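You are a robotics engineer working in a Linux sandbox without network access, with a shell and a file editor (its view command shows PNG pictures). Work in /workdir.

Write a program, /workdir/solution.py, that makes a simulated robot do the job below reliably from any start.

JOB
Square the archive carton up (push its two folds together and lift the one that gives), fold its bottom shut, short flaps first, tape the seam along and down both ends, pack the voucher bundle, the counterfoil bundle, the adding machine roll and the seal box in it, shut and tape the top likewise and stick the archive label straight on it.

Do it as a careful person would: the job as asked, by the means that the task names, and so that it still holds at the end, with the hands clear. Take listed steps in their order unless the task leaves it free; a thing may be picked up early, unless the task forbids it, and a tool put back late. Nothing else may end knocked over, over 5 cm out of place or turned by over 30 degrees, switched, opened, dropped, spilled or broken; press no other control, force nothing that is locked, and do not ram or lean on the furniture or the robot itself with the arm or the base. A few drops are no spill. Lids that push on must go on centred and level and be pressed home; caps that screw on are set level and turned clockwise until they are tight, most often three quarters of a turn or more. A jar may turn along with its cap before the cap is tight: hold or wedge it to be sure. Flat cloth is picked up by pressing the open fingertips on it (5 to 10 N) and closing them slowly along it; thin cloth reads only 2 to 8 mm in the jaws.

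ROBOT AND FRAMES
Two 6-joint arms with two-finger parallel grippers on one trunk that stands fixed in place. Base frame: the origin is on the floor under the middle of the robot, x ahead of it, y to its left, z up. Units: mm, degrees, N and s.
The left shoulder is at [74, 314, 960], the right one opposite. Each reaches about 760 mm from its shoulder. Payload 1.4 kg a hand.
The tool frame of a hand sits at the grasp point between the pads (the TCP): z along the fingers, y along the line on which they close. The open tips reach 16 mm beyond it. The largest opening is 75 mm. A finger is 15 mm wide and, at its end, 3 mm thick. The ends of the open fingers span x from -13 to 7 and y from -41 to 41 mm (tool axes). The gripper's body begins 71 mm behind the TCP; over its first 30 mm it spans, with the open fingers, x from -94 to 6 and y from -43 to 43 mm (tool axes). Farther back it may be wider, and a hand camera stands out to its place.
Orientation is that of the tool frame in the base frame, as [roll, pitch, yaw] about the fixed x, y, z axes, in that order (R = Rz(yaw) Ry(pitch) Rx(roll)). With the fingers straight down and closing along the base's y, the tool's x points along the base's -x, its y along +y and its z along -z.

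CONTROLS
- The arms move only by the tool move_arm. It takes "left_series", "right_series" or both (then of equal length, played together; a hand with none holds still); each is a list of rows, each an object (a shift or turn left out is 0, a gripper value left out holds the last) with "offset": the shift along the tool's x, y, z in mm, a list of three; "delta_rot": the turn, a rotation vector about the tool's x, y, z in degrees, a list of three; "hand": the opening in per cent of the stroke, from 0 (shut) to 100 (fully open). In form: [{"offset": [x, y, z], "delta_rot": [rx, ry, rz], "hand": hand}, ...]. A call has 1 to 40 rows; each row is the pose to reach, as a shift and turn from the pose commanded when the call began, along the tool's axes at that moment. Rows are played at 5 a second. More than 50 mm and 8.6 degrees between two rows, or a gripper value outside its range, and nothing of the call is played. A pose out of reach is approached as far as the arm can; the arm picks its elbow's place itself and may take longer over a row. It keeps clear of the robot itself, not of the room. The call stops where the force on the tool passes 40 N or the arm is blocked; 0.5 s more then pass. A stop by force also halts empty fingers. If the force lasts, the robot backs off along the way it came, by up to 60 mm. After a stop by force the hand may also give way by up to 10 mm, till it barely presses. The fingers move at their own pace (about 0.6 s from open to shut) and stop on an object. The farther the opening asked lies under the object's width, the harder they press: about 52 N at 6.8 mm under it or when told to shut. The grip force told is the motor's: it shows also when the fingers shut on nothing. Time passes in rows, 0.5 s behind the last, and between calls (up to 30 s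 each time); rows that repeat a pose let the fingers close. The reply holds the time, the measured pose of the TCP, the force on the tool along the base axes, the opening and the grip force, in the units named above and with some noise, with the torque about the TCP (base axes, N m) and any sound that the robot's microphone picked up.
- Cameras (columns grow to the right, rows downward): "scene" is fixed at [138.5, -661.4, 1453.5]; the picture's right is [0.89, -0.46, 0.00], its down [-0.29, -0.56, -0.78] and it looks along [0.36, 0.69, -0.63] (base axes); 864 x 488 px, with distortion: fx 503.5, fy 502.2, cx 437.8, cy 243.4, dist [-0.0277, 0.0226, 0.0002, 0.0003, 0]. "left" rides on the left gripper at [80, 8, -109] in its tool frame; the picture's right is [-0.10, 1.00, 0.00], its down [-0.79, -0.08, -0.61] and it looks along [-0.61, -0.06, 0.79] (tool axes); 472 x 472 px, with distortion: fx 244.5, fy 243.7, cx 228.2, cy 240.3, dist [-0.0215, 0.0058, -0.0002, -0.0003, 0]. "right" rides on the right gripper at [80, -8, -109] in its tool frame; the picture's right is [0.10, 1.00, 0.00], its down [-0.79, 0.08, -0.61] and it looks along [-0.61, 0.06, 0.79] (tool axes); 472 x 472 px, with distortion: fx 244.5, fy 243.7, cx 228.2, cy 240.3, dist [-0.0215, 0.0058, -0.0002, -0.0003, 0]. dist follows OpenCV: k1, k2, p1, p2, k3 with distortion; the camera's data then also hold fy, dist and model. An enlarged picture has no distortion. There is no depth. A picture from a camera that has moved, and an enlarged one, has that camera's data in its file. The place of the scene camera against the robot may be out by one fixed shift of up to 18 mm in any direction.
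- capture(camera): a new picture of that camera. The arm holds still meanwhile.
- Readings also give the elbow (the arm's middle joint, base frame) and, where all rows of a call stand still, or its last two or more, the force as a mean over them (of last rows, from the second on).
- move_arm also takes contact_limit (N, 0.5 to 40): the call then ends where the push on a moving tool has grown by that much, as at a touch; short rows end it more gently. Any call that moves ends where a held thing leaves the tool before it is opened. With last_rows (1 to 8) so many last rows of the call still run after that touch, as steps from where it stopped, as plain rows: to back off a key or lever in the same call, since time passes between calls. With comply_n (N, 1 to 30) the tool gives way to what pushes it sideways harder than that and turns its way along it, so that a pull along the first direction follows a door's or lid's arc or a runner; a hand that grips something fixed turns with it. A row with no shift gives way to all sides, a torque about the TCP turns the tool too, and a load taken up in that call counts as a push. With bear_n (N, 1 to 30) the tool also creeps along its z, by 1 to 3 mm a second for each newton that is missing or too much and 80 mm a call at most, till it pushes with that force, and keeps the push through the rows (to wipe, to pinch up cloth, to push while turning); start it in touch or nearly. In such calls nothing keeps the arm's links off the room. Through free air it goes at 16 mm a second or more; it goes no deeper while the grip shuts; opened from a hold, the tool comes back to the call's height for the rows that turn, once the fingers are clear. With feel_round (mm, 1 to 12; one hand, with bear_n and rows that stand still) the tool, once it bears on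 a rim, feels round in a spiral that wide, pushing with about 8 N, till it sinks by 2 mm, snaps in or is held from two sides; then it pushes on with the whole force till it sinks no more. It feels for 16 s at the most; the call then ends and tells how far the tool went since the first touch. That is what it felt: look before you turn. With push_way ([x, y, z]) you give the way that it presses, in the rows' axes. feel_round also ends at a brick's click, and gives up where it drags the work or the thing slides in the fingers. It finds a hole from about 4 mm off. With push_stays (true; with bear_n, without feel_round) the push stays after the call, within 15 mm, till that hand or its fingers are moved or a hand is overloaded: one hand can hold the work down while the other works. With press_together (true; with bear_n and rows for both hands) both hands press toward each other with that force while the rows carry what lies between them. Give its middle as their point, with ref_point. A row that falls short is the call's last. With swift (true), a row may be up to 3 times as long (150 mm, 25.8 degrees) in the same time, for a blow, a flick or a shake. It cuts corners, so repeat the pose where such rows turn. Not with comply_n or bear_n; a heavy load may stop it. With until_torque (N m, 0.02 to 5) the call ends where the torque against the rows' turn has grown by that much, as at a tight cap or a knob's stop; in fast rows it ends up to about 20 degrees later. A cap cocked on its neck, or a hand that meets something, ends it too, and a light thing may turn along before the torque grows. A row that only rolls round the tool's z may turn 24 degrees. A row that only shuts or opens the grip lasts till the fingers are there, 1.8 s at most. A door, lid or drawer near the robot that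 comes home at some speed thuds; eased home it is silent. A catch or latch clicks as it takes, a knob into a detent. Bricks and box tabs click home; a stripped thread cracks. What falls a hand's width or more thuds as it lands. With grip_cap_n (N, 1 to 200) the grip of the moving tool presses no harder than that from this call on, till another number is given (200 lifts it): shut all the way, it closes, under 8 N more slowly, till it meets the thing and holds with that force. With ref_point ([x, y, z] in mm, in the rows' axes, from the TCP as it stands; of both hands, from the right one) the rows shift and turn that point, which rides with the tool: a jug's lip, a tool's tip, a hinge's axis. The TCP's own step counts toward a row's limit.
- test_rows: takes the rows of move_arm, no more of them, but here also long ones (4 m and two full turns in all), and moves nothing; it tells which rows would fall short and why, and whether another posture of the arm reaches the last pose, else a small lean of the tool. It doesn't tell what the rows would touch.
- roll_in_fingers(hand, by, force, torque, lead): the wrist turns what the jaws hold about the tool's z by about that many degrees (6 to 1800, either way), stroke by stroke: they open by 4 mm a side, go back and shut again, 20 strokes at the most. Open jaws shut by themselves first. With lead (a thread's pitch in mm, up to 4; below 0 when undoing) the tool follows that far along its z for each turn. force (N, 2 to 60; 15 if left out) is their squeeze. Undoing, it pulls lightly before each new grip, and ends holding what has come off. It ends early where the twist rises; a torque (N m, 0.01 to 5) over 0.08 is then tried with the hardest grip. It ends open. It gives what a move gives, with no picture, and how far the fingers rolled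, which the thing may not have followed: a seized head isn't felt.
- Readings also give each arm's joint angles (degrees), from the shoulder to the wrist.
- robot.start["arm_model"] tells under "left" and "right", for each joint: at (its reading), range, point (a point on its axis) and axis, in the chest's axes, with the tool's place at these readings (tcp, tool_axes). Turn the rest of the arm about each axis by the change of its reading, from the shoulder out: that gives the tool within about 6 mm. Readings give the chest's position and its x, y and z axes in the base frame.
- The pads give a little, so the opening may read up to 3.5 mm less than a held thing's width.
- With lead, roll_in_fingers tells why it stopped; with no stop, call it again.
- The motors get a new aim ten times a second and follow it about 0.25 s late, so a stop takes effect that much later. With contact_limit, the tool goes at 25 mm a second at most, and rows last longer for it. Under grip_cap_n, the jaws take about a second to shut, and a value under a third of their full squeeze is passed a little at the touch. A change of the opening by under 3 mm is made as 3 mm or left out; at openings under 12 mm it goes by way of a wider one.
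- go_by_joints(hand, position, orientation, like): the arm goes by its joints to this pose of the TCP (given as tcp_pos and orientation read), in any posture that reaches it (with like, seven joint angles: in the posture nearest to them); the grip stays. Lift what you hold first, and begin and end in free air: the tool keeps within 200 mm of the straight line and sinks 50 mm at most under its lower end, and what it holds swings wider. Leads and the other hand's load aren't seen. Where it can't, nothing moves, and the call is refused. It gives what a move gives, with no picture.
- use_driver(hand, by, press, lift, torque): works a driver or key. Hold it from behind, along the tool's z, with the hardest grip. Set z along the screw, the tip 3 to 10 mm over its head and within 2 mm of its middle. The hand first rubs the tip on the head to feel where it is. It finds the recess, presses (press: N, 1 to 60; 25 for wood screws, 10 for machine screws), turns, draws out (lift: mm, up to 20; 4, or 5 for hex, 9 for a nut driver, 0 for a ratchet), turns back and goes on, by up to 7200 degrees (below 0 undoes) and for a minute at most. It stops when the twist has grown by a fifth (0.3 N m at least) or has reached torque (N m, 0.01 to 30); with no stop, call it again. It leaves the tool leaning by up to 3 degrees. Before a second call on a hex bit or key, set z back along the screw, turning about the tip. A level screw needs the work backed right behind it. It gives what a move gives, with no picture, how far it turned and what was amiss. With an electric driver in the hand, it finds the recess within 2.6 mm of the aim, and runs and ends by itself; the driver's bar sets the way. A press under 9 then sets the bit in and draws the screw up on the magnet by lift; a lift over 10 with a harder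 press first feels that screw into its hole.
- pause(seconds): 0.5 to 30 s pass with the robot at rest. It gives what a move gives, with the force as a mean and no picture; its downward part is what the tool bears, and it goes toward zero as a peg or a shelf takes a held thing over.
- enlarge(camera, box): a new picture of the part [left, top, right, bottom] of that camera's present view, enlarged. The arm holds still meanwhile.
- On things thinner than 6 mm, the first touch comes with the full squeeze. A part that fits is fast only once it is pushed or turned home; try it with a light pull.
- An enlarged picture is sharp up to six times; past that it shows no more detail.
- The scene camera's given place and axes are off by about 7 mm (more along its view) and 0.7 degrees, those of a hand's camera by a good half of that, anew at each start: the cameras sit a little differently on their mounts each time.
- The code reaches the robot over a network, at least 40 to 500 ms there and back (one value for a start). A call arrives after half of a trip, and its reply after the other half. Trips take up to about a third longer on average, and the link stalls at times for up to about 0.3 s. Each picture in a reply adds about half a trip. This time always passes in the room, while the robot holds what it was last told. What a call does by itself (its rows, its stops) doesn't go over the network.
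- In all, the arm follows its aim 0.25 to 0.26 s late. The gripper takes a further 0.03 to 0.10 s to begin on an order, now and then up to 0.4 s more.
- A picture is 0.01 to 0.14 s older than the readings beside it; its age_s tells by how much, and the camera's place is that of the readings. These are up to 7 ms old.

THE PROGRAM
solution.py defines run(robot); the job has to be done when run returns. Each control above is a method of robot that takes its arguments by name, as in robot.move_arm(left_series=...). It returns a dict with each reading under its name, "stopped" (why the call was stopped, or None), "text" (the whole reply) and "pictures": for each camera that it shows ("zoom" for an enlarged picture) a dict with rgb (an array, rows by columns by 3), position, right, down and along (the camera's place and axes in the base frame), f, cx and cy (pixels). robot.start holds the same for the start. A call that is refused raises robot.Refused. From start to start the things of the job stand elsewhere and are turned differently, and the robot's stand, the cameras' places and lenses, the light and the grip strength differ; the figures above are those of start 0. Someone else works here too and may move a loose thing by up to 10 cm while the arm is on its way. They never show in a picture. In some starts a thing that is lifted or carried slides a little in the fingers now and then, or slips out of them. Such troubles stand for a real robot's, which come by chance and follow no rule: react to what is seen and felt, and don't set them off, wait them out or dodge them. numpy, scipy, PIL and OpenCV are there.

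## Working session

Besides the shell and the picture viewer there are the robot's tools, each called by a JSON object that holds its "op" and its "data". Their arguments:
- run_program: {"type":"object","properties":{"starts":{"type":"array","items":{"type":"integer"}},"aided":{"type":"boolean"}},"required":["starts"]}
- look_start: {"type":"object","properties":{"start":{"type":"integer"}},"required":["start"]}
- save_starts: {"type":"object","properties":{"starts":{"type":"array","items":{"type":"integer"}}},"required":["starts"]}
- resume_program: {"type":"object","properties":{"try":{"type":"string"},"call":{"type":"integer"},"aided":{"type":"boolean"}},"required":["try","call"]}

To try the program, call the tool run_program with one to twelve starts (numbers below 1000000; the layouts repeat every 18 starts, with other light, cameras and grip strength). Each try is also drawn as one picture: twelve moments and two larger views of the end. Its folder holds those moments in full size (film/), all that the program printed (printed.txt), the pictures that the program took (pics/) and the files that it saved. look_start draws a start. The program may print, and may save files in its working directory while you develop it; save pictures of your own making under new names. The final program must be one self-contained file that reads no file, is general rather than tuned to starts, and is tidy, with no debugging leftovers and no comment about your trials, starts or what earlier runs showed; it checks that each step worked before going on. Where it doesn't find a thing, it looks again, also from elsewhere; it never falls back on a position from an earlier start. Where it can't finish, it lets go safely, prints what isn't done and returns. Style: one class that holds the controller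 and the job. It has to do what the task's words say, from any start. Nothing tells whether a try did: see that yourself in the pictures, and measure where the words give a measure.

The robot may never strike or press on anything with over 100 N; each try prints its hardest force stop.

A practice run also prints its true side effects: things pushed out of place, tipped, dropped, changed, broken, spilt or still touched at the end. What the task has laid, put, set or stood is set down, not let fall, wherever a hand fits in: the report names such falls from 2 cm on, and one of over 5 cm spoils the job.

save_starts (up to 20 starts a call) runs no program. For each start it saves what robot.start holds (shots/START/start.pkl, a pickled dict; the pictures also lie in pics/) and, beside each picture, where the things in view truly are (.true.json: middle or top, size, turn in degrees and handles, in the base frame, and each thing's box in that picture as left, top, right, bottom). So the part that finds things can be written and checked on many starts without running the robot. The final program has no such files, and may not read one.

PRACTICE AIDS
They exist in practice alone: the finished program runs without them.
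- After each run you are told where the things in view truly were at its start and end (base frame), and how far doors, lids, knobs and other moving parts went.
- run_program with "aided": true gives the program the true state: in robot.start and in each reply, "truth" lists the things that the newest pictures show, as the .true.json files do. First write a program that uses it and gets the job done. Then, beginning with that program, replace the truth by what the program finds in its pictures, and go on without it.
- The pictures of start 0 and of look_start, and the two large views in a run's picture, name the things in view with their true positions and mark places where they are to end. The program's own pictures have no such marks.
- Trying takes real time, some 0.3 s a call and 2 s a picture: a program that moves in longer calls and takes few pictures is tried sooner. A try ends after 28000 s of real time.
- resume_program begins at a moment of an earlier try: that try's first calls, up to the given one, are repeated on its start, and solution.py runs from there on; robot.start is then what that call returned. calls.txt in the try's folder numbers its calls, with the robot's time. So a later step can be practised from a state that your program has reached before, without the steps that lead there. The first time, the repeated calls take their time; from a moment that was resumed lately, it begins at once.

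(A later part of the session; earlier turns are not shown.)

View /workdir/sheet.png

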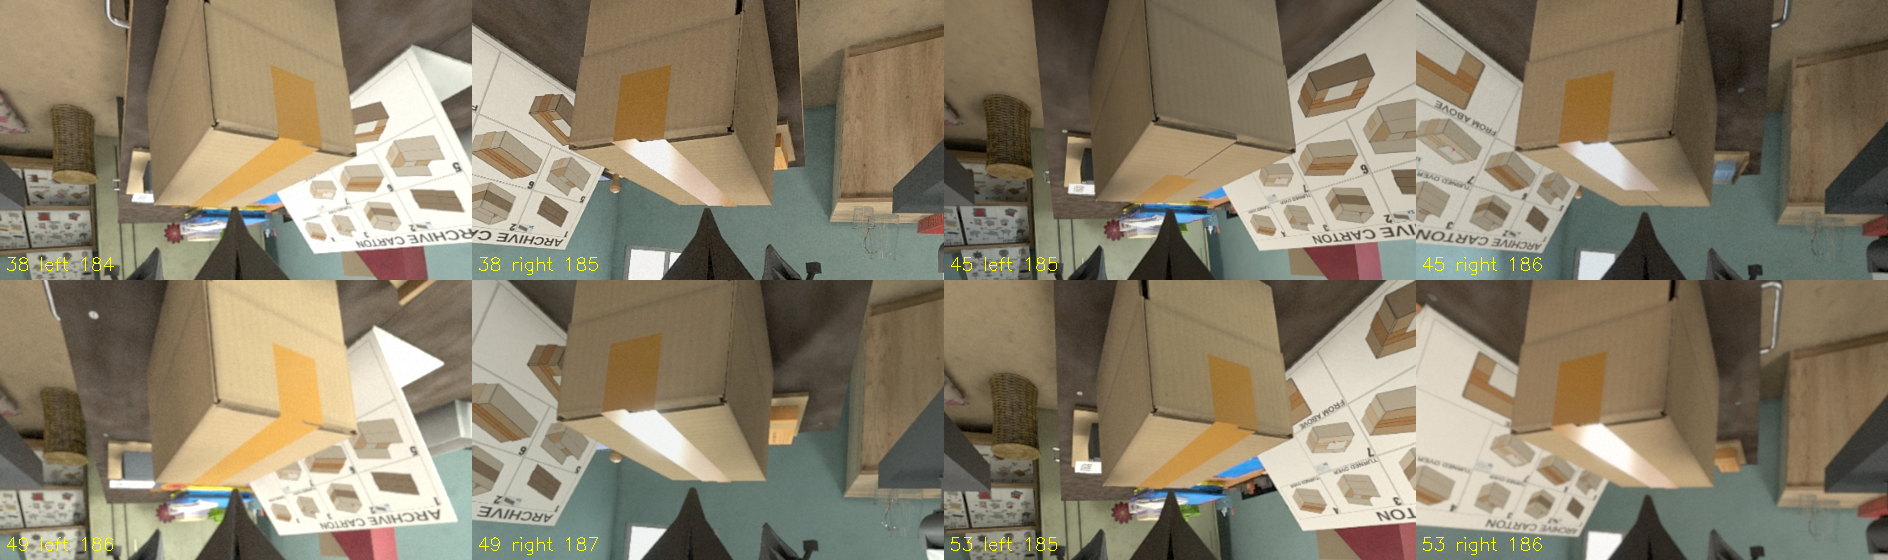

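```bash
cd /workdir; wc -l src/*; cat src/a_head.py src/a_shapes.py
```

```text
  183 src/a_head.py
   98 src/a_shapes.py
  404 src/b_motion.py
  112 src/c_calibration.py
  154 src/d_sight.py
  197 src/e_erect.py
  148 src/f_fold.py
  195 src/g_tape.py
    3 src/z_tail.py
 1494 total
"""Erect, pack, tape and label the archive carton with two soft arms.

Units are mm, degrees and N. A pose is a 4 x 4 matrix in the base frame. The carton's frame
is level and lies at its middle, with y along its length.
"""
import itertools
from contextlib import suppress
from types import SimpleNamespace

import cv2
import numpy as np
from scipy.ndimage import map_coordinates
from scipy.spatial.distance import cdist
from scipy.spatial.transform import Rotation

HANDS = ('left', 'right')
SIDE = {'left': 1, 'right': -1}
OTHER = {'left': 'right', 'right': 'left'}
SHUT = dict.fromkeys(HANDS, 0)
FREE = dict.fromkeys(HANDS, (0, 0, 0))
TIP = (0, 0, 14)

# Arm: degrees per N m that the servos give and that the links bend unseen by the readings; the gears' play.
GIVE = np.degrees(1 / np.array([80, 80, 80, 12, 10.5, 10]))
FLEX = np.array([0, .055, .05, .3, .5, 0])
PLAY = np.array([0, 0, 0, .18, .14, 0])
POSTURES = ([0, 40, 90, 0, 90, 0], [0, 40, 90, 0, 90, 90], [0, 40, 90, 0, 90, -90],
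            [0, 60, 60, -40, 30, 0], [0, 60, 60, -40, 150, 0])
PARKED = np.array([-15., 10, 100, 65, 90, 0])
# Postures from which either arm sees the desk.
SURVEY = ([41, -14, 87, 79, 117, 90], [-42, 39, 85, 84, 28, 90], [-53, 19, 109, 81, 27, 58],
          [64, -18, 131, 76, 154, -42], [-7, 9, 148, -65, 55, -53], [-54, -23, 104, 68, 26, -90],
          [-20, 20, 103, 79, 35, -111], [5, 20, 95, 62, 90, 0])
# Balls (x, y, z, radius) that fill a finger and the gripper's body, in the tool frame.
FINGER = np.array([[2, 0, 11, 4], [0, 0, -2, 7], [-2, 0, -18, 9], [-20, 0, -16, 7], [-4, 0, -38, 11],
                   [-26, 0, -38, 11], [-46, 0, -38, 9], [-70, 0, -54, 11]], float)
PALM = np.array([[x, y, -77, 17] for x in (-77, -43, -9) for y in (-28, 0, 28)]
                + [[-44, 0, z, 30] for z in (-110, -140, -170)] + [[-44, y, -108, 12] for y in (-38, 38)]
                + [[84, 0, -116, 20], [55, 0, -116, 10], [30, 0, -118, 10], [5, 0, -120, 10]], float)

DESK, BOARD = 750, 762
# Heights of the carton's middle: lying, standing on its open flaps, and standing on its shut bottom.
LYING, ON_FLAPS, UPRIGHT = DESK + 77, DESK + 121.3, DESK + 47.3
LID = 47.3
# An end of the carton: how far its (short, long) flaps are folded.
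OPEN, FOLDED, TAPED = (0, 0), (90, 50), (90, 90)
# Colours as parts of the leaflet's white.
WHITE, TAN, TAPE, RED = (1.15, 1.19, 1.24), (.86, .74, .57), (.86, .6, .26), (.9, .31, .28)
GOODS = {'voucher bundle': ((112, 50, 28), (1.08, .78, .45)), 'counterfoil bundle': ((96, 44, 24), (.72, .86, 1.02)),
         'adding machine roll': ((53, 53, 38), WHITE), 'seal box': ((70, 40, 30), (.48, .77, .55))}


def vec(*values):
    return np.array(values, float)


def unit(v):
    v = np.asarray(v, float)
    return v / np.linalg.norm(v, axis=-1, keepdims=True)


def cross(a, b):
    return vec(a[1] * b[2] - a[2] * b[1], a[2] * b[0] - a[0] * b[2], a[0] * b[1] - a[1] * b[0])


def sin(degrees):
    return np.sin(np.radians(degrees))


def cos(degrees):
    return np.cos(np.radians(degrees))


def rot(x=0., y=0., z=0.):
    """The rotation matrix of a rotation vector."""
    return cv2.Rodrigues(np.radians(vec(x, y, z)))[0]


def rotvec(matrix):
    v = vec(matrix[2, 1] - matrix[1, 2], matrix[0, 2] - matrix[2, 0], matrix[1, 0] - matrix[0, 1]) / 2
    sine, cosine = np.linalg.norm(v), (np.trace(matrix) - 1) / 2
    if cosine < -.99:
        return Rotation.from_matrix(matrix).as_rotvec(degrees=True)
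    return np.degrees(v * (np.arctan2(sine, cosine) / sine if sine > 1e-12 else 1))


def pose(rotation, position=(0, 0, 0), point=None):
    """The pose with this rotation whose own point (else its origin) lies at position."""
    result = np.eye(4)
    result[:3, :3], result[:3, 3] = rotation, position
    if point is not None:
        result[:3, 3] -= rotation @ vec(*point)
    return result


def frame(x=0., y=0., z=0., yaw=0.):
    return pose(rot(z=yaw), (x, y, z))


def nudge(six):
    return pose(rot(*six[:3]), six[3:6])


def inverse(p):
    return pose(p[:3, :3].T, -p[:3, 3] @ p[:3, :3])


def apply(p, points):
    return np.asarray(points, float) @ p[:3, :3].T + p[:3, 3]


def yaw_of(p):
    return np.degrees(np.arctan2(p[1, 0], p[0, 0]))


def shifted(p, x=0., y=0., z=0.):
    return frame(x, y, z) @ p


def backed(p, distance):
    """A tool pose drawn back along its fingers."""
    return p @ frame(z=-distance)


def turned(p, vector):
    """A pose turned about its own origin by a rotation vector in base axes."""
    return pose(rot(*vector) @ p[:3, :3], p[:3, 3])


def blend(a, b, t):
    turn = rot(*rotvec(a[:3, :3].T @ b[:3, :3]) * t)
    return pose(a[:3, :3] @ turn, a[:3, 3] * (1 - t) + b[:3, 3] * t)


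def apart(a, b):
    """The distance and the angle between two poses."""
    return vec(np.linalg.norm(a[:3, 3] - b[:3, 3]), np.linalg.norm(rotvec(a[:3, :3].T @ b[:3, :3])))


def facing(z, x):
    """The rotation with this z axis whose x axis is as near to x as can be."""
    z, x = unit(z), vec(*x)
    x = unit(x - z * (x @ z))
    return np.c_[x, cross(z, x), z]


def leaning(heading, lean, roll=0.):
    """Fingers that point down and, by the angle lean, toward heading; unrolled, the camera is below."""
    return rot(z=heading) @ rot(y=-lean) @ np.diag([-1., 1, -1]) @ rot(z=roll)


def both(function):
    return {hand: function(hand) for hand in HANDS}


def project(shot, points):
    """The pixels at which a picture shows points."""
    local = (np.asarray(points, float) - shot.pose[:3, 3]) @ shot.pose[:3, :3]
    depth = np.maximum(local[..., 2], 1e-3)
    x, y = np.clip(local[..., 0] / depth, -3, 3), np.clip(local[..., 1] / depth, -3, 3)
    k1, k2, p1, p2 = shot.dist[:4]
    r = x * x + y * y
    gain = 1 + k1 * r + k2 * r * r
    return np.stack([shot.lens[0, 2] + shot.lens[0, 0] * (x * gain + 2 * p1 * x * y + p2 * (r + 2 * x * x)),
                     shot.lens[1, 2] + shot.lens[1, 1] * (y * gain + p1 * (r + 2 * y * y) + 2 * p2 * x * y)], -1)


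def rectify(shot, image, plane, size, step):
    """An image of a picture as it looks on the xy plane of a pose, at step mm a pixel."""
    u, v = np.meshgrid(np.arange(0, size[0], step), np.arange(0, size[1], step))
    pixels = project(shot, apply(plane, np.stack([u, v, 0 * u], -1))).astype(np.float32)
    return cv2.remap(image, pixels[..., 0], pixels[..., 1], cv2.INTER_LINEAR)


def least_squares(errors, x, prior, sigma, scale, rounds):
    """Robust Gauss-Newton fit of errors(x), drawn toward a prior; also the errors that are left."""
    x, sigma = np.array(x, float), np.asarray(sigma, float)
    for _ in range(rounds):
        error = errors(x)
        slope = np.array([(errors(x + step) - error) / 1e-3 for step in 1e-3 * np.eye(len(x))])
        weighted = slope / (1 + (error / scale) ** 2)
        x -= np.linalg.solve(weighted @ slope.T + np.diag(sigma ** -2.), weighted @ error + (x - prior) / sigma ** 2)
    return x, errors(x)


def slab(x, y, z):
    """A level rectangle over these ranges of x and y."""
    return vec((x[0], y[0], z), (x[1], y[0], z), (x[1], y[1], z), (x[0], y[1], z))


def upright(x, half_width, low, high):
    """An upright rectangle that faces along x."""
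    return vec((x, -half_width, low), (x, half_width, low), (x, half_width, high), (x, -half_width, high))


def disc(x, y, z, radius):
    angles = np.arange(0, 360, 22.5)
    return np.c_[x + radius * cos(angles), y + radius * sin(angles), 0 * angles + z]


def prism(top, height, colour):
    """The faces of a solid, each with its colour; only the top's is known."""
    bottom = top - (0, 0, height)
    return [(top, colour)] + [(vec(top[i - 1], top[i], bottom[i], bottom[i - 1]), None) for i in range(len(top))]


def good_shape(size, colour):
    x, y, z = size
    return prism(disc(0, 0, z, x / 2) if x == y else slab((-x / 2, x / 2), (-y / 2, y / 2), z), z, colour)


def tube_shape(top=OPEN, bottom=OPEN, shear=0.):
    """The carton about its middle, with its (short, long) flaps folded by so many degrees at either end."""
    faces = []
    for yaw, half_width, out, hinge, kind in ((0, 113, 78, 45, 1), (90, 78, 113, 42, 0),
                                              (180, 113, 78, 45, 1), (270, 78, 113, 42, 0)):
        high, low = (LID if end == TAPED else hinge + 76 * (end[kind] == 0) for end in (top, bottom))
        parts = [(upright(out, half_width, -low, high), TAN)]
        for up, end in ((1, top), (-1, bottom)):
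            angle, edge = end[kind], vec(0, half_width - 4, 0)
            root = vec(out - 1.5 * sin(angle), 0, up * (hinge + 2 * sin(angle)))
            tip = root + 76 * vec(-sin(angle), 0, up * cos(angle))
            if end != TAPED:
                parts += [(vec(root - edge, root + edge, tip + edge, tip - edge), TAN)] * (angle > 0)
            elif kind:
                parts += [(slab((24, out), (-113, 113), up * LID), TAN)]
            else:
                parts += [(slab((0, out), (-24, 24), up * LID), TAPE), (upright(out, 24, -up * 10, up * LID), TAPE)]
        faces += [(part @ rot(z=yaw).T, colour) for part, colour in parts]
    return [(face + np.outer(face[:, 0], (0, sin(shear), 0)), colour) for face, colour in faces]


def placed(shape, p):
    return [(apply(p, face), colour) for face, colour in shape]


def corners(shape):
    return np.vstack([face for face, _ in shape])


def lying(shape):
    """A shape laid down with its top toward the robot."""
    return placed(shape, pose(rot(y=-90)))


# The leaflet leans back, about here, behind the place of work.
LEAFLET = pose(facing((-cos(31), 0, sin(31)), (0, -1, 0)), (735, -80, 883))
LEAFLET_SHAPE = [(slab((-210, 210), (-151, 151), 0), (1, 1, 1))]
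FLAT_SHAPE = [(slab(x, y, z), TAN) for x, y, z in (
    ((-45, 45), (-260, -40), 12), ((-121, -45), (-258, -42), 12), ((45, 121), (-258, -42), 12),
    ((-42, 42), (-40, 110), 9), ((-118, -42), (-38, 108), 9), ((42, 118), (-38, 108), 9),
    ((-121, 121), (-108, 108), 2), ((-118, 118), (-258, -112), 3))]
LABEL_SHAPE = [(slab((-57, 57), (-38, 38), 0), WHITE)]
GUN_SHAPE = [(disc(-105.5, 58.5, 24, 36.5), RED), (disc(-105.5, 58.5, 23.5, 54), None),
             *prism(slab((-291, -170), (21, 41), 14), 30, RED)]
GUN_BALLS = vec((0, 0, -12, 16), (0, 0, 12, 16), (-12, 24, 0, 14), (-105, 57, 0, 54), (-240, 32, 0, 22),
                (-280, 32, 0, 25), (-50, 20, 0, 26))
GUN_GRASP = pose(facing((0, 0, -1), (1, 0, 0)), (-193, 32, 4))
FINGER_EDGES = np.vstack([np.linspace(vec(*a) * (1, side, 1), vec(*b) * (1, side, 1), 40) for side in (1, -1)
                          for a, b in (((7, 3, 15), (7, 20, -60)), ((-2, 3, 14), (-57, 12, -40)))])


def samples(shape, eye, spacing):
    """Points that the eye sees on the shape's edges, with their directions, and on its faces, with their colours."""
    edges, spots = [], []
    for face, colour in shape:
        for a, b in zip(face, np.roll(face, 1, axis=0)):
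            count = max(1, round(np.linalg.norm(b - a) / spacing))
            edges += [[*a + (b - a) * (i + .5) / count, *unit(b - a)] for i in range(count)]
        if colour is not None:
            spots += [[*face.mean(0) + part * (corner - face.mean(0)), *colour]
                      for corner in face[::len(face) // 4] for part in (.45, .8)]
    points = np.array(edges + spots)
    seen, sights = np.ones(len(points), bool), points[:, :3] - eye
    for face, _ in shape:
        normal = unit(cross(face[1] - face[0], face[2] - face[1]))
        depth = (face[0] - eye) @ normal / (sights @ normal + 1e-9)
        inward = unit(np.cross(normal, np.roll(face, -1, axis=0) - face))
        inside = ((eye + sights * depth[:, None]) @ inward.T - (face * inward).sum(1)).min(1) > 0
        seen &= ~(inside & ((1 - depth) * abs(sights @ normal) > 1.8))
    return points[:len(edges)][seen[:len(edges)]], points[len(edges):][seen[len(edges):]]
```

```bash
cd /workdir; cat src/g_tape.py src/z_tail.py
```

```text
    # ------------------------------------------------------------------ taping and labelling

    def take_gun(self):
        arm = self.arms['right']
        tool = self.hover('gun', 'right', 25, lambda p: p @ GUN_GRASP, 42, 75)
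        self.move(right=[backed(tool, 40), tool], speed=80)
        if not 17 < self.grip('right', 0) < 26:
            raise RuntimeError('the fingers missed the tape gun')
        to_tool = inverse(GUN_GRASP)
        arm.weight, arm.weight_at, arm.contact = 3.9, apply(to_tool, (-125, 45, 0)), to_tool[:3, 3]
        self.move(right=[shifted(tool, z=40), turned(shifted(tool, -10, 0, 130), (0, -25, 0))], speed=100)
        arm.load = np.c_[apply(to_tool, GUN_BALLS[:, :3]), GUN_BALLS[:, 3]]
        del self.obstacles['gun']

    def put_gun_back(self):
        arm, tool = self.arms['right'], self.places['gun'] @ GUN_GRASP
        self.travel(right=turned(shifted(tool, -10, 0, 130), (0, -25, 0)))
        self.move(right=[shifted(tool, z=40), shifted(tool, z=20)], speed=100)
        for up in (12, -1):
            self.firm('right')
            self.move(right=shifted(tool, z=up), speed=30)
        arm.weight, arm.load, arm.contact = 0, np.zeros((0, 4)), vec(0, 0, 12)
        self.move(right=tool, least=3)
        self.grip('right', 42)
        self.move(right=backed(tool, 75))
        self.add_obstacle('gun', self.places['gun'], corners(GUN_SHAPE))

    def lay_tape(self):
        """Roll the tape up the right end, along the seam and down the left end, while the left hand holds the flaps."""
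        lid = self.places['carton'] @ frame(z=LID)
        axes, wall, top, end = lid[:3, :3], 1, 2, 122

        def gun(y, z, lean):
            return lid @ pose(rot(x=-lean) @ facing((-1, 0, 0), (0, 0, -1)), (0, y, z)) @ GUN_GRASP

        def roll(y, z, lean, push=(0, 0), on=None, firm=True):
            if firm:
                self.firm('right', None if on is None else axes[:, on])
            self.move(right=gun(y, z, lean), speed=40, spin=20, least=3, push={'right': axes @ (0, *push)})
            return (inverse(lid) @ self.where('right') @ inverse(GUN_GRASP))[1:3, 3]

        def straddle(z):
            return lid @ pose(leaning(-90, 32), (0, 65, z), (2, 0, 14))

        def aside(z):
            return lid @ pose(leaning(-152, 48, -75), (58, 40, z), TIP)

        self.travel(right=gun(-165, -18, -8))
        self.travel(straddle(75), opening={'left': 60})
        self.move(straddle(32), speed=60, push={'left': (0, 0, -3)})
        self.move(straddle(2), speed=40, push={'left': (0, 0, -15)})
        self.add_obstacle('carton', lid, ((-78, -115, DESK - lid[2, 3]), (78, 115, 0)))

        roll(-end - 18, -46, -8)
        roll(-end - 10, -46, -8)
        roll(-end, -46, -8, (1.5, 0))
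        lid = lid @ frame(y=np.clip(roll(-end, -45, -8, (5.5, 0), wall)[0] + end, -10, 10))
        for z in (-32, -19, -6):
            roll(-end, z, -8, (5.5, 0), wall)
        roll(-end, -4, -8, (.5, 0), firm=False)
        roll(-end - 2, 18, -4, firm=False)
        roll(-105.5, 19, 0)
        roll(-104.5, 12.5, 0, (0, -1.5))
        roll(-103.5, 12.5, 0, (0, -6), top)
        for y in (-72, -42, -12):
            roll(y, 12.5, 0, (1, -6), top)

        self.move([shifted(self.goal('left'), *axes @ (20, 20, 30)), aside(25)], push=FREE, opening=SHUT)
        self.move(aside(1), speed=50, push={'left': (0, 0, -2)})
        self.press({'left': (0, 0, -15)})
        for y, lean in ((18, 3), (48, 8), (76, 18), (88, 32), (95, 47), (101, 47), (105.5, 47)):
            roll(y, 12.5, lean, (0, -5.5), top)
        roll(107.5, 12.5, 47, (0, -1), firm=False)
        for out in (0, 6, 12, 18):
            if roll(end + out, -2, 47, (0, -.5), firm=False)[1] < 0:
                break
        roll(end + 2, -8, 47, (-2, 0), firm=False)
        for z, lean in ((-10, 47), (-22, 49), (-34, 52), (-46, 52)):
            roll(end + 2, z, lean, (-6, 0), wall)
        self.heard = ''
        roll(end + 2, -46, 38, (-3, 0), wall)
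        roll(end + 4, -46, 30, (-1, 0), wall)
        roll(end + 30, -30, 30, firm=False)
        roll(end + 40, 40, 30)
        self.move([aside(16), shifted(aside(70), y=40)], push=FREE)

    def tape_seam(self):
        """Turn the carton so that both hands reach the seam, and tape it."""
        self.swivel(59)
        self.take_gun()
        self.attempt(self.lay_tape)
        self.put_gun_back()

    def tape_shows(self):
        """Whether the latest pictures show tape all along the seam and down both ends."""
        carton, across = self.places['carton'], np.linspace(-12, 12, 5)
        spots = [((0, y, LID), (0, 0, 1)) for y in np.linspace(-100, 100, 6)]
        spots += [((0, side * 113, LID - down), (0, side, 0)) for side in (-1, 1) for down in (14, 28)]
        ratios = []
        for spot, normal in spots:
            rows = [apply(carton, spot + np.outer(x, (1, 0, 0))) for x in (across, across - 50, across + 50)]
            seen = []
            for shot in self.latest:
                if unit(shot.pose[:3, 3] - rows[0][2]) @ carton[:3, :3] @ normal > .25:
                    pixels = project(shot, rows).astype(np.float32)
                    rgb, free = (cv2.remap(image, pixels, None, cv2.INTER_LINEAR) for image in (shot.rgb, shot.free))
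                    blue = np.median((rgb[..., 2] + 1.) / (rgb[..., 0] + 1.), axis=1)
                    seen += [blue[0] / blue[1:].mean()] * bool(free.all())
            ratios.append(min(seen, default=0))
        self.ratios = ratios
        return max(ratios) < .85

    def tape(self, bottom, height):
        for _ in range(3):
            self.change(self.tape_seam, tube_shape(TAPED, bottom), height)
            self.swivel(0)
            if self.tape_shows():
                return
        raise RuntimeError('the tape does not cover the seam')

    def tape_bottom(self):
        self.tape(OPEN, ON_FLAPS)

    def tape_top(self):
        self.tape(TAPED, UPRIGHT)

    def take_label(self):
        """Lift the label's free end and pinch it; returns the label's end in the tool frame."""
        def pinch(p, swing):
            return p @ pose(leaning(0, 45, 90) @ rot(y=swing), (-55, 0, -2), (0, 0, 4))

        swing = self.best((0, 8, -8, 16, -16, 24, -24), lambda swing: self.strain(
            'right', [backed(pinch(self.places['label'], swing), back) for back in (35, 0)], -99))
        tool = self.hover('label', 'right', 10, lambda p: pinch(p, swing), 22, 50)
        self.move(right=[backed(tool, 35), tool], speed=50)
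        self.firm('right')
        self.move(right=[tool, shifted(tool, 4, 0, 15), shifted(tool, 10, 0, 29)], speed=30, least=2)
        self.grip('right', 0)
        del self.obstacles['label']
        self.move(right=[shifted(tool, 14, 0, 70), shifted(tool, 14, 0, 130)], speed=50)
        return pose(rot(y=-swing), (0, 0, 4), (0, 0, 4))

    def stick_label(self):
        """Let the label hang, lay it along the seam from its far end on, and press it down."""
        lid = self.places['carton'] @ frame(z=LID)

        def laying(y, z):
            return lid @ pose(leaning(90, 60, 90), (0, y, z)) @ inverse(held)

        def dab(y):
            self.move([lid @ pose(leaning(-80, 28), (0, y, z), TIP) for z in (14, 0)], speed=60, push=FREE)
            self.press({'left': (0, 0, -7)})

        def lift():
            self.move(shifted(self.goal('left'), z=14), speed=60, push=FREE)

        held = self.take_label()
        self.travel(self.viewpoints(['left'], lid[:3, 3] + (0, 0, 40), 260, 0)['left'], laying(-25, 110), {'left': 0})
        self.capture('left'), self.capture('right'), self.enlarge(lid[:3, 3], 200)
        for way in (((-25, 90),), ((-25, 74), (-36, 58), (-46, 38), (-53, 22), (-55, 15))):
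            self.firm('right')
            self.move(right=[laying(*at) for at in way], speed=30)
        self.capture('left')
        self.move(right=laying(-55, 17), push={'right': (0, 0, -.1)})
        self.travel(lid @ pose(leaning(-80, 28), (0, 40, 40), TIP))
        dab(40)
        lift()
        dab(2)
        self.grip('right', 11)
        self.move(right=laying(-85, 24), speed=20, push=FREE)
        self.move(right=laying(-125, 75), speed=80)
        lift()
        dab(-40)
        lift()
        self.find('label', [(LABEL_SHAPE, lid @ frame(z=2, yaw=90))], HANDS, 20)

    # ------------------------------------------------------------------ the job

    def steps(self):
        return (('look round', self.look_round), ('square the carton up', self.square_up),
                ('stand it on its top', self.stand_tube), ('fold its bottom shut', self.fold_bottom),
                ('tape its bottom', self.tape_bottom), ('turn it over', self.turn_over), ('pack the goods', self.pack),
                ('fold its top shut', self.fold_top), ('tape its top', self.tape_top),
                ('stick the label on', self.stick_label))

    def run(self):
        steps = self.steps()
        for i, (name, step) in enumerate(steps):
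            try:
                step()
            except (RuntimeError, self.robot.Refused) as trouble:
                print(f'Could not {name}: {trouble}. Not done:', ', '.join(name for name, _ in steps[i:]))
                break
        self.travel(PARKED, PARKED)

def run(robot):
    CartonJob(robot).run()
```

```bash
cd /workdir; cat src/b_motion.py
```

```text
class CartonJob:
    """The controller of both arms, their eyes and the job. A step that goes wrong raises RuntimeError."""

    def __init__(self, robot):
        self.robot = robot
        self.arms = both(lambda hand: self.read_model(robot.start, hand))
        self.scene = SimpleNamespace(mount=np.eye(4), shot=None)
        self.obstacles, self.white = {}, {}
        self.heard = ''
        self.places, self.shapes, self.latest = {}, {}, []
        self.note(robot.start)
        for hand in HANDS:
            self.adopt(hand)
        self.scene.shot = self.read_picture('scene', robot.start['pictures']['scene'])

    # ------------------------------------------------------------------ the arms' model

    @staticmethod
    def read_model(start, hand):
        model, joints, chest = start['arm_model'][hand], [0, 1, 3, 4, 5, 6], vec(*start['chest position'])
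        u, _, vt = np.linalg.svd(np.array(model['tool_axes']).T)
        return SimpleNamespace(
            zero=np.array(model['at'])[joints], limits=np.array(model['range'])[joints].T,
            points=np.array(model['point'])[joints] + chest, axes=unit(np.array(model['axis'])[joints]),
            tool=pose(u @ vt, model['tcp'] + chest), offsets=np.zeros(6), base=np.zeros(3), flex=1.,
            mount=np.eye(4), weight=0., weight_at=np.zeros(3), contact=vec(0, 0, 12), load=np.zeros((0, 4)))

    def links(self, hand, q):
        """How each link has moved from the model's posture."""
        arm, link, links = self.arms[hand], np.eye(4), []
        for axis, point, angle in zip(arm.axes, arm.points, q - arm.zero):
            link = link @ pose(rot(*axis * angle), point, point)
            links.append(link)
        return links

    def read_pose(self, hand, q):
        """The tool's pose as the robot reads it at these joint angles."""
        return self.links(hand, q)[-1] @ self.arms[hand].tool

    def sag(self, hand, q):
        """The angles by which the links bend under their own weight."""
        arm, links = self.arms[hand], self.links(hand, q)
        centres = np.vstack([(arm.points[1:4] + arm.points[2:5]) / 2, arm.points[5],
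                             arm.points[5] + 50 * arm.tool[:3, 2]])
        torque, moment, mass = np.zeros(6), np.zeros(3), 0
        for i, link_mass in ((5, .7), (4, .4), (3, .45), (2, 1.), (1, 1.5)):
            moment, mass = moment + link_mass * apply(links[i], centres[i - 1]), mass + link_mass
            lever = (moment - mass * apply(links[i], arm.points[i])) / 1000
            torque[i] = cross(lever, (0, 0, -9.81)) @ (links[i][:3, :3] @ arm.axes[i])
        return FLEX * torque + PLAY * np.tanh(torque / .1)

    def bend(self, hand, q):
        return self.arms[hand].offsets + self.arms[hand].flex * self.sag(hand, q)

    def true_pose(self, hand, q):
        return shifted(self.read_pose(hand, q + self.bend(hand, q)), *self.arms[hand].base)

    def jacobian(self, hand, q, point=(0, 0, 0)):
        """The tool's pose, and how a point of it shifts (m) and turns for a radian of each joint."""
        arm, links = self.arms[hand], self.links(hand, q)
        tool = links[-1] @ arm.tool
        place, columns = apply(tool, point), []
        for link, axis, on_axis in zip(links, arm.axes, arm.points):
            axis = link[:3, :3] @ axis
            columns.append([*cross(axis, place - apply(link, on_axis)) / 1000, *axis])
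        return tool, np.array(columns).T

    def inverse_kinematics(self, hand, target, q, rounds=30):
        """The joint angles near q for a true pose, and by how much they miss it; the turn yields before the place."""
        arm = self.arms[hand]
        low, high = arm.limits + vec([3], [-3])
        q = np.clip(q, low, high)
        for i in range(rounds):
            if i < 2 or i % 3 == 0:
                bend = self.bend(hand, q)
            tool, slope = self.jacobian(hand, q + bend)
            slope *= vec(1000, 1000, 1000, 35, 35, 35)[:, None]
            shift, turn = target[:3, 3] - arm.base - tool[:3, 3], rotvec(target[:3, :3] @ tool[:3, :3].T)
            error, step = np.r_[shift, 35 * np.radians(turn)], np.zeros(6)
            for _ in range(2):
                slope[:, (q <= low) & (step < 0) | (q >= high) & (step > 0)] = 0
                damping = 20 + 30 * np.linalg.norm(error)
                step = np.degrees(np.linalg.solve(slope.T @ slope + damping * np.eye(6), slope.T @ error))
            if abs(step).max() < .01:
                break
            q = np.clip(q + step * min(1, 25 / abs(step).max()), low, high)
        return q, vec(np.linalg.norm(shift), np.linalg.norm(turn))

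    def posture(self, hand, target):
        """The best joint angles for a pose, and by how much they miss it."""
        arm = self.arms[hand]
        reach = target[:3, 3] - arm.points[0]
        heading = vec(-SIDE[hand] * np.degrees(np.arctan2(reach[1], reach[0])), 0, 0, 0, 0, 0)
        found = []
        for seed in (arm.goal_q, *(heading + p for p in POSTURES)):
            found.append(self.inverse_kinematics(hand, target, seed))
            if found[-1][1].sum() < 1:
                break
        return min(found, key=lambda item: item[1].sum())

    def strain(self, hand, way, room=6, opening=None, others=None):
        """How badly the hand would follow these poses: 0 if it reaches all of them with room to spare."""
        q, worst = self.posture(hand, way[0])[0], 0
        for target in way:
            q, miss = self.inverse_kinematics(hand, target, q)
            worst = max(worst, miss.sum() + max(0, room - self.clearance(self.balls(hand, q, opening), others)))
        return worst

    @staticmethod
    def best(options, cost, enough=1.):
        """The first option whose cost is small enough, else the one that costs least."""
        tried = []
        for option in options:
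            tried.append((cost(option), len(tried), option))
            if tried[-1][0] <= enough:
                break
        return min(tried)[2]

    def balls(self, hand, q, opening=None):
        """Balls that fill the arm and what it holds; those of the two fingers come first."""
        arm = self.arms[hand]
        links = self.links(hand, q + arm.offsets)
        opening = arm.opening if opening is None else opening
        spread = np.outer(opening / 2 + .6 * FINGER[:, 3], (0, 1, 0, 0))
        tool = np.vstack([FINGER + spread, FINGER - spread, PALM, arm.load])
        tool[:, :3] = apply(links[-1] @ arm.tool, tool[:, :3])
        _, shoulder, elbow, wrist, knuckle, _ = map(apply, links, arm.points)
        housing = elbow + 50 * cross(unit(wrist - elbow), links[2][:3, :3] @ arm.axes[2])
        balls = np.vstack([tool, [*knuckle, 40], [*knuckle - 40 * links[4][:3, :3] @ arm.axes[4], 38],
                           np.c_[np.linspace(housing, wrist, 6), [74, 72, 60, 50, 44, 42]],
                           np.c_[np.linspace(shoulder, elbow, 5), [48, 48, 46, 52, 70]]])
        return balls + (*arm.base, 0)

    def add_obstacle(self, name, p, points):
        """Keep clear of the box, square to the pose p, that holds these points of its frame."""
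        low, high = np.min(points, axis=0), np.max(points, axis=0)
        self.obstacles[name] = (p @ frame(*(low + high) / 2), (high - low) / 2)

    def clearance(self, balls, others=None):
        """The least room between these balls and the obstacles or other balls."""
        room = 999
        for centre, half in self.obstacles.values():
            outside = abs((balls[:, :3] - centre[:3, 3]) @ centre[:3, :3]) - half
            distance = np.linalg.norm(np.maximum(outside, 0), axis=1) + np.minimum(outside.max(1), 0)
            room = min(room, (distance - balls[:, 3]).min())
        if others is not None:
            room = min(room, (cdist(balls[:, :3], others[:, :3]) - balls[:, 3:] - others[:, 3]).min())
        return room

    # ------------------------------------------------------------------ motion

    def call(self, control, **arguments):
        reply = getattr(self.robot, control)(**arguments)
        self.note(reply)
        if reply['stopped']:
            for hand in HANDS:
                self.adopt(hand)
            raise RuntimeError(reply['stopped'])
        return reply

    def note(self, reply):
        self.heard += ''.join(line for line in reply['text'].split('\n') if line.startswith('heard'))
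        for hand, arm in self.arms.items():
            if hand + '_tcp_pos' in reply:
                arm.q = np.array(reply[hand + '_joint angles'])[[0, 1, 3, 4, 5, 6]]
                arm.opening, arm.force = reply[hand + '_opening'], vec(*reply[hand + '_wrist_force'])

    def where(self, hand):
        return self.true_pose(hand, self.arms[hand].q)

    def goal(self, hand):
        return self.true_pose(hand, self.arms[hand].goal_q)

    def adopt(self, hand):
        """Take the measured pose as the commanded one, as the robot does at a stop."""
        arm = self.arms[hand]
        arm.goal_q, arm.command, arm.exact = arm.q.copy(), self.read_pose(hand, arm.q), False
        arm.push, arm.trim, arm.next_trim = np.zeros(3), np.zeros(6), np.zeros(6)

    def anchor(self, hand):
        """In free air, give an absolute command, so that the commanded pose is known exactly."""
        arm = self.arms[hand]
        command = self.command(hand, arm.goal_q, np.zeros(3), np.zeros(6))
        angles = Rotation.from_matrix(command[:3, :3]).as_euler('xyz', degrees=True)
        try:
            self.call('go_by_joints', hand=hand, position=command[:3, 3].tolist(), orientation=angles.tolist(),
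                      like=np.insert(arm.goal_q, 2, 0).tolist())
        except self.robot.Refused:
            return
        arm.command, arm.exact = command, True
        arm.push, arm.trim, arm.next_trim = np.zeros(3), np.zeros(6), np.zeros(6)

    def command(self, hand, q, push, trim):
        """The pose to command so that the soft arm, at q, carries its load and pushes with this force."""
        arm = self.arms[hand]
        torque = push @ self.jacobian(hand, q, arm.contact)[1][:3]
        if arm.weight:
            torque += arm.weight * self.jacobian(hand, q, arm.weight_at)[1][2]
        return self.read_pose(hand, q + GIVE * torque + trim)

    def firm(self, hand, normal=None):
        """With the next move, make up for the arm's lag, except along the normal of what it touches."""
        arm = self.arms[hand]
        lag = arm.goal_q - arm.q
        if normal is not None:
            slope = normal @ self.jacobian(hand, arm.q, arm.contact)[1][:3]
            lag = lag - GIVE * slope * (slope @ lag) / (slope @ (GIVE * slope))
        most = GIVE * (8, 8, 8, 2, 2, 2)
        arm.next_trim = np.clip(arm.trim + .8 * lag, -most, most)

    def plan(self, ways, speed, spin, least):
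        """The joint angles of each row along straight lines through the hands' waypoints."""
        count = max(map(len, ways.values()))
        ways = {hand: [self.goal(hand)] + way + way[-1:] * (count - len(way)) for hand, way in ways.items()}
        rows = {hand: [self.arms[hand].goal_q] for hand in ways}
        for i in range(count):
            length = max((apart(*way[i:i + 2]) * 5 / (speed, spin)).max() for way in ways.values())
            steps = max(least, int(np.ceil(length - 1e-3)))
            for (hand, way), j in itertools.product(ways.items(), range(steps)):
                target = blend(way[i], way[i + 1], (j + 1) / steps)
                q, miss = self.inverse_kinematics(hand, target, rows[hand][-1])
                if (miss > (10, 35)).any():
                    raise RuntimeError(f'the {hand} hand cannot reach {target[:3, 3].round()}')
                rows[hand].append(q)
        return rows

    def move(self, left=None, right=None, speed=200, spin=40, least=1, **options):
        """Move the hands along straight lines through true poses, one or a list of them for each."""
        ways = {hand: way if isinstance(way, list) else [way]
                for hand, way in zip(HANDS, (left, right)) if way is not None}
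        self.play(self.plan(ways, speed, spin, least), **options)

    def play(self, rows, push=None, opening=None, hold=0, **options):
        """Play rows of joint angles. A hand's push (N) grows evenly on the way and stays after it."""
        states = {}
        for hand, angles in rows.items():
            arm = self.arms[hand]
            force = (push or {}).get(hand, arm.push)
            if not np.any(force) and np.any(arm.push):
                arm.next_trim = np.zeros(6)
            states[hand] = np.c_[angles, np.linspace(np.r_[arm.push, arm.trim], np.r_[force, arm.next_trim],
                                                     len(angles))]
        steps = [both(lambda hand: (None, self.arms[hand].command))]
        for i in range(1, len(angles)):
            for parts in itertools.count(1):
                new = [{hand: (state, self.command(hand, *np.split(state, (6, 9))))
                        for hand, state in ((h, s[i - 1] + (s[i] - s[i - 1]) * t) for h, s in states.items())}
                       for t in np.linspace(0, 1, parts + 1)[1:]]
                if parts > 8 or all((apart(a[hand][1], b[hand][1]) < (49, 8.4)).all()
                                    for a, b in zip(steps[-1:] + new, new) for hand in rows):
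                    break
            steps += new
        steps = steps[1:] + steps[-1:] * hold
        for chunk in np.array_split(steps, -(-len(steps) // 40)):
            series = {hand + '_series': [self.row(hand, step[hand][1], opening) for step in chunk] for hand in rows}
            self.call('move_arm', **series, **options)
            for hand in rows:
                arm = self.arms[hand]
                (arm.goal_q, arm.push, arm.trim), arm.command = np.split(chunk[-1][hand][0], (6, 9)), chunk[-1][hand][1]

    def row(self, hand, command, opening):
        change = inverse(self.arms[hand].command) @ command
        row = {'offset': change[:3, 3].tolist(), 'delta_rot': rotvec(change[:3, :3]).tolist()}
        if opening and hand in opening:
            row['hand'] = float(np.clip(opening[hand] / .75, 0, 100))
        return row

    def grip(self, hand, opening, cap=200):
        """Open the fingers to so many mm, or shut them with a force of cap at most."""
        arm = self.arms[hand]
        self.call('move_arm', grip_cap_n=cap, **{hand + '_series': [self.row(hand, arm.command, {hand: opening})]})
        return arm.opening

    def route(self, hand, start, end, opening, others):
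        """Postures that lead from start to end, clear of the obstacles and of other balls."""
        arm, ends = self.arms[hand], (start, end)
        rooms = [self.clearance(self.balls(hand, q, opening), others) for q in ends]

        def clear(way):
            return all(self.clearance(self.balls(hand, q, opening), others)
                       >= min(18, *(room - 1 + abs(q - e).max() / 2 for room, e in zip(rooms, ends)))
                       for a, b in zip(way, way[1:]) for q in np.linspace(a, b, int(abs(b - a).max() / 3) + 2)[1:])

        def detours():
            yield []
            for d in (40, 80, 130, 190):
                up, back = ([self.inverse_kinematics(hand, away(self.true_pose(hand, q)), q)[0] for q in ends]
                            for away in (lambda p: shifted(p, -.2 * d, 0, d), lambda p: backed(p, .6 * d)))
                yield from (up[:1], up[1:], up, [back[0], up[1]], [up[0], back[1]], back)
            random = np.random.default_rng(0)
            for _ in range(300):
                spread = random.uniform(.3, 1.5) * vec(15, 25, 25, 25, 20, 15)
                yield [np.clip(random.normal(q, spread), arm.limits[0] + 3, arm.limits[1] - 3) for q in ends]

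        for via in detours():
            if clear([start, *via, end]):
                return np.array([start, *via, end])
        raise RuntimeError(f'the {hand} hand finds no free way')

    def travel(self, left=None, right=None, opening=None):
        """Go through free air to a pose or a posture for each hand; an idle hand makes room."""
        ends = {hand: end if np.ndim(end) == 1 else self.posture(hand, end)[0]
                for hand, end in zip(HANDS, (left, right)) if end is not None}
        for hand, arm in self.arms.items():
            if hand not in ends and not (arm.push.any() or len(arm.load)) and abs(arm.goal_q - PARKED).max() > 10:
                ends[hand] = PARKED
        widths = both(lambda hand: max(self.arms[hand].opening, (opening or {}).get(hand, 0)))
        now = both(lambda hand: self.arms[hand].goal_q)

        def leg(hands, postures):
            still = self.balls(OTHER[hands[0]], postures[OTHER[hands[0]]]) if len(hands) == 1 else None
            ways = {hand: self.route(hand, postures[hand], ends[hand], widths[hand], still) for hand in hands}
            turns = {hand: np.r_[0, np.cumsum(abs(np.diff(ways[hand], axis=0)).max(1) + 1e-6)] for hand in hands}
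            count = int(max(turn[-1] for turn in turns.values()) / 7) + 3
            return {hand: np.array([np.interp(np.linspace(0, turn[-1], count), turn, joint)
                                    for joint in ways[hand].T]).T for hand, turn in turns.items()}

        legs = [leg(list(ends), now)]
        if len(ends) == 2:
            rooms = [self.room_between(*pair) for pair in zip(*map(legs[0].get, HANDS))]
            if min(rooms) < min(15, rooms[0] - 2, rooms[-1] - 2):
                first = max(HANDS, key=lambda hand: self.room_between(**{**now, hand: ends[hand]}))
                legs = [leg([first], now), leg([OTHER[first]], {**now, first: ends[first]})]
        for rows in legs:
            self.play(rows, opening=opening, push=FREE)
        for hand in ends:
            if not self.arms[hand].exact and self.clearance(self.balls(hand, ends[hand])) > 12:
                self.anchor(hand)

    def room_between(self, left, right):
        a, b = self.balls('left', left), self.balls('right', right)
        return (cdist(a[:, :3], b[:, :3]) - a[:, 3:] - b[:, 3]).min()

    # ------------------------------------------------------------------ pictures

    def read_picture(self, camera, picture):
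        u, _, vt = np.linalg.svd(np.c_[picture['right'], picture['down'], picture['along']])
        lens = np.array([[picture['f'], 0, picture['cx']], [0, picture.get('fy', picture['f']), picture['cy']],
                         [0, 0, 1]])
        shot = SimpleNamespace(camera=camera, rgb=np.ascontiguousarray(picture['rgb']), lens=lens,
                               dist=vec(*picture.get('dist', [0] * 5)), told=pose(u @ vt, picture['position']),
                               q=both(lambda hand: self.arms[hand].q), free=None,
                               opening=both(lambda hand: self.arms[hand].opening))
        if camera != 'scene':
            shot.told = inverse(self.read_pose(camera, shot.q[camera])) @ shot.told
        self.place_picture(shot)
        return shot

    def camera_pose(self, shot):
        if shot.camera == 'scene':
            return shot.told @ self.scene.mount
        return self.true_pose(shot.camera, shot.q[shot.camera]) @ shot.told @ self.arms[shot.camera].mount

    def place_picture(self, shot):
        """Work out the camera's true pose, and which pixels the arms leave free."""
        shot.pose, free = self.camera_pose(shot), np.ones(shot.rgb.shape[:2], np.uint8)
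        if shot.camera != 'scene':
            tool = self.true_pose(shot.camera, shot.q[shot.camera])
            finger = np.array([(9, -3, 18), (-5, -3, 18), (9, 6, 18), (-5, 6, 18), (9, -3, -60), (9, 30, -60),
                               (-96, -3, -55), (-96, 24, -55)]) + (0, shot.opening[shot.camera] / 2, 0)
            body = list(itertools.product((-96, 9), (-53, 53), (-58, -135)))
            for part in (finger, finger * (1, -1, 1), body):
                outline = cv2.convexHull(project(shot, apply(tool, part)).round().astype(np.int32))
                cv2.fillConvexPoly(free, outline, 0)
        for hand in HANDS:
            balls = self.balls(hand, shot.q[hand], shot.opening[hand])
            if hand == shot.camera:
                balls = balls[2 * len(FINGER) + len(PALM):]
            for ball in balls:
                sight = ball[:3] - shot.pose[:3, 3]
                if sight @ shot.pose[:3, 2] > .5 * np.linalg.norm(sight) > .6 * ball[3]:
                    axes = facing(sight, shot.pose[:3, 0] + .01)[:, :2].T * (1.15 * ball[3] + 4)
                    rim = ball[:3] + np.c_[cos(np.arange(0, 360, 30)), sin(np.arange(0, 360, 30))] @ axes
                    cv2.fillConvexPoly(free, np.clip(project(shot, rim), -9000, 9000).round().astype(np.int32), 0)
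        shot.free = cv2.erode(free, np.ones((5, 5)), borderValue=0)

    def capture(self, hand):
        return self.read_picture(hand, self.call('capture', camera=hand)['pictures'][hand])

    def enlarge(self, centre, radius):
        """Pictures of a place by the scene camera: one, or none if it does not see the place."""
        shot = self.scene.shot
        self.place_picture(shot)
        size, pixel = shot.rgb.shape[1::-1], project(shot, centre)
        half = shot.lens[0, 0] * radius / np.linalg.norm(shot.pose[:3, 3] - centre)
        low, high = np.clip([pixel - half, pixel + half], 0, size).astype(int)
        if min(high - low) < max(20, half / 2):
            return []
        reply = self.call('enlarge', camera='scene', box=[*low.tolist(), *high.tolist()])
        return [self.read_picture('scene', reply['pictures']['zoom'])]

    def survey(self):
        """Pictures of the desk from many postures, taken well above anything that stands on it."""
        self.add_obstacle('deck', frame(), ((-150, -500, 600), (150, 500, 890)))
        self.add_obstacle('desk', frame(), ((250, -1000, 600), (1200, 1000, DESK + 100)))
        self.add_obstacle('leaflet', LEAFLET, ((-360, -170, 45), (360, 170, 65)))
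        shots = []
        for i, q in enumerate(SURVEY):
            self.travel(vec(*q), vec(*q), SHUT)
            shots += [self.capture(hand) for hand in HANDS]
            if i in (3, 5):
                shots += self.enlarge(vec(740, -70, 880), 300) + self.enlarge(vec(470, -90, 770), 520)
        return shots
```

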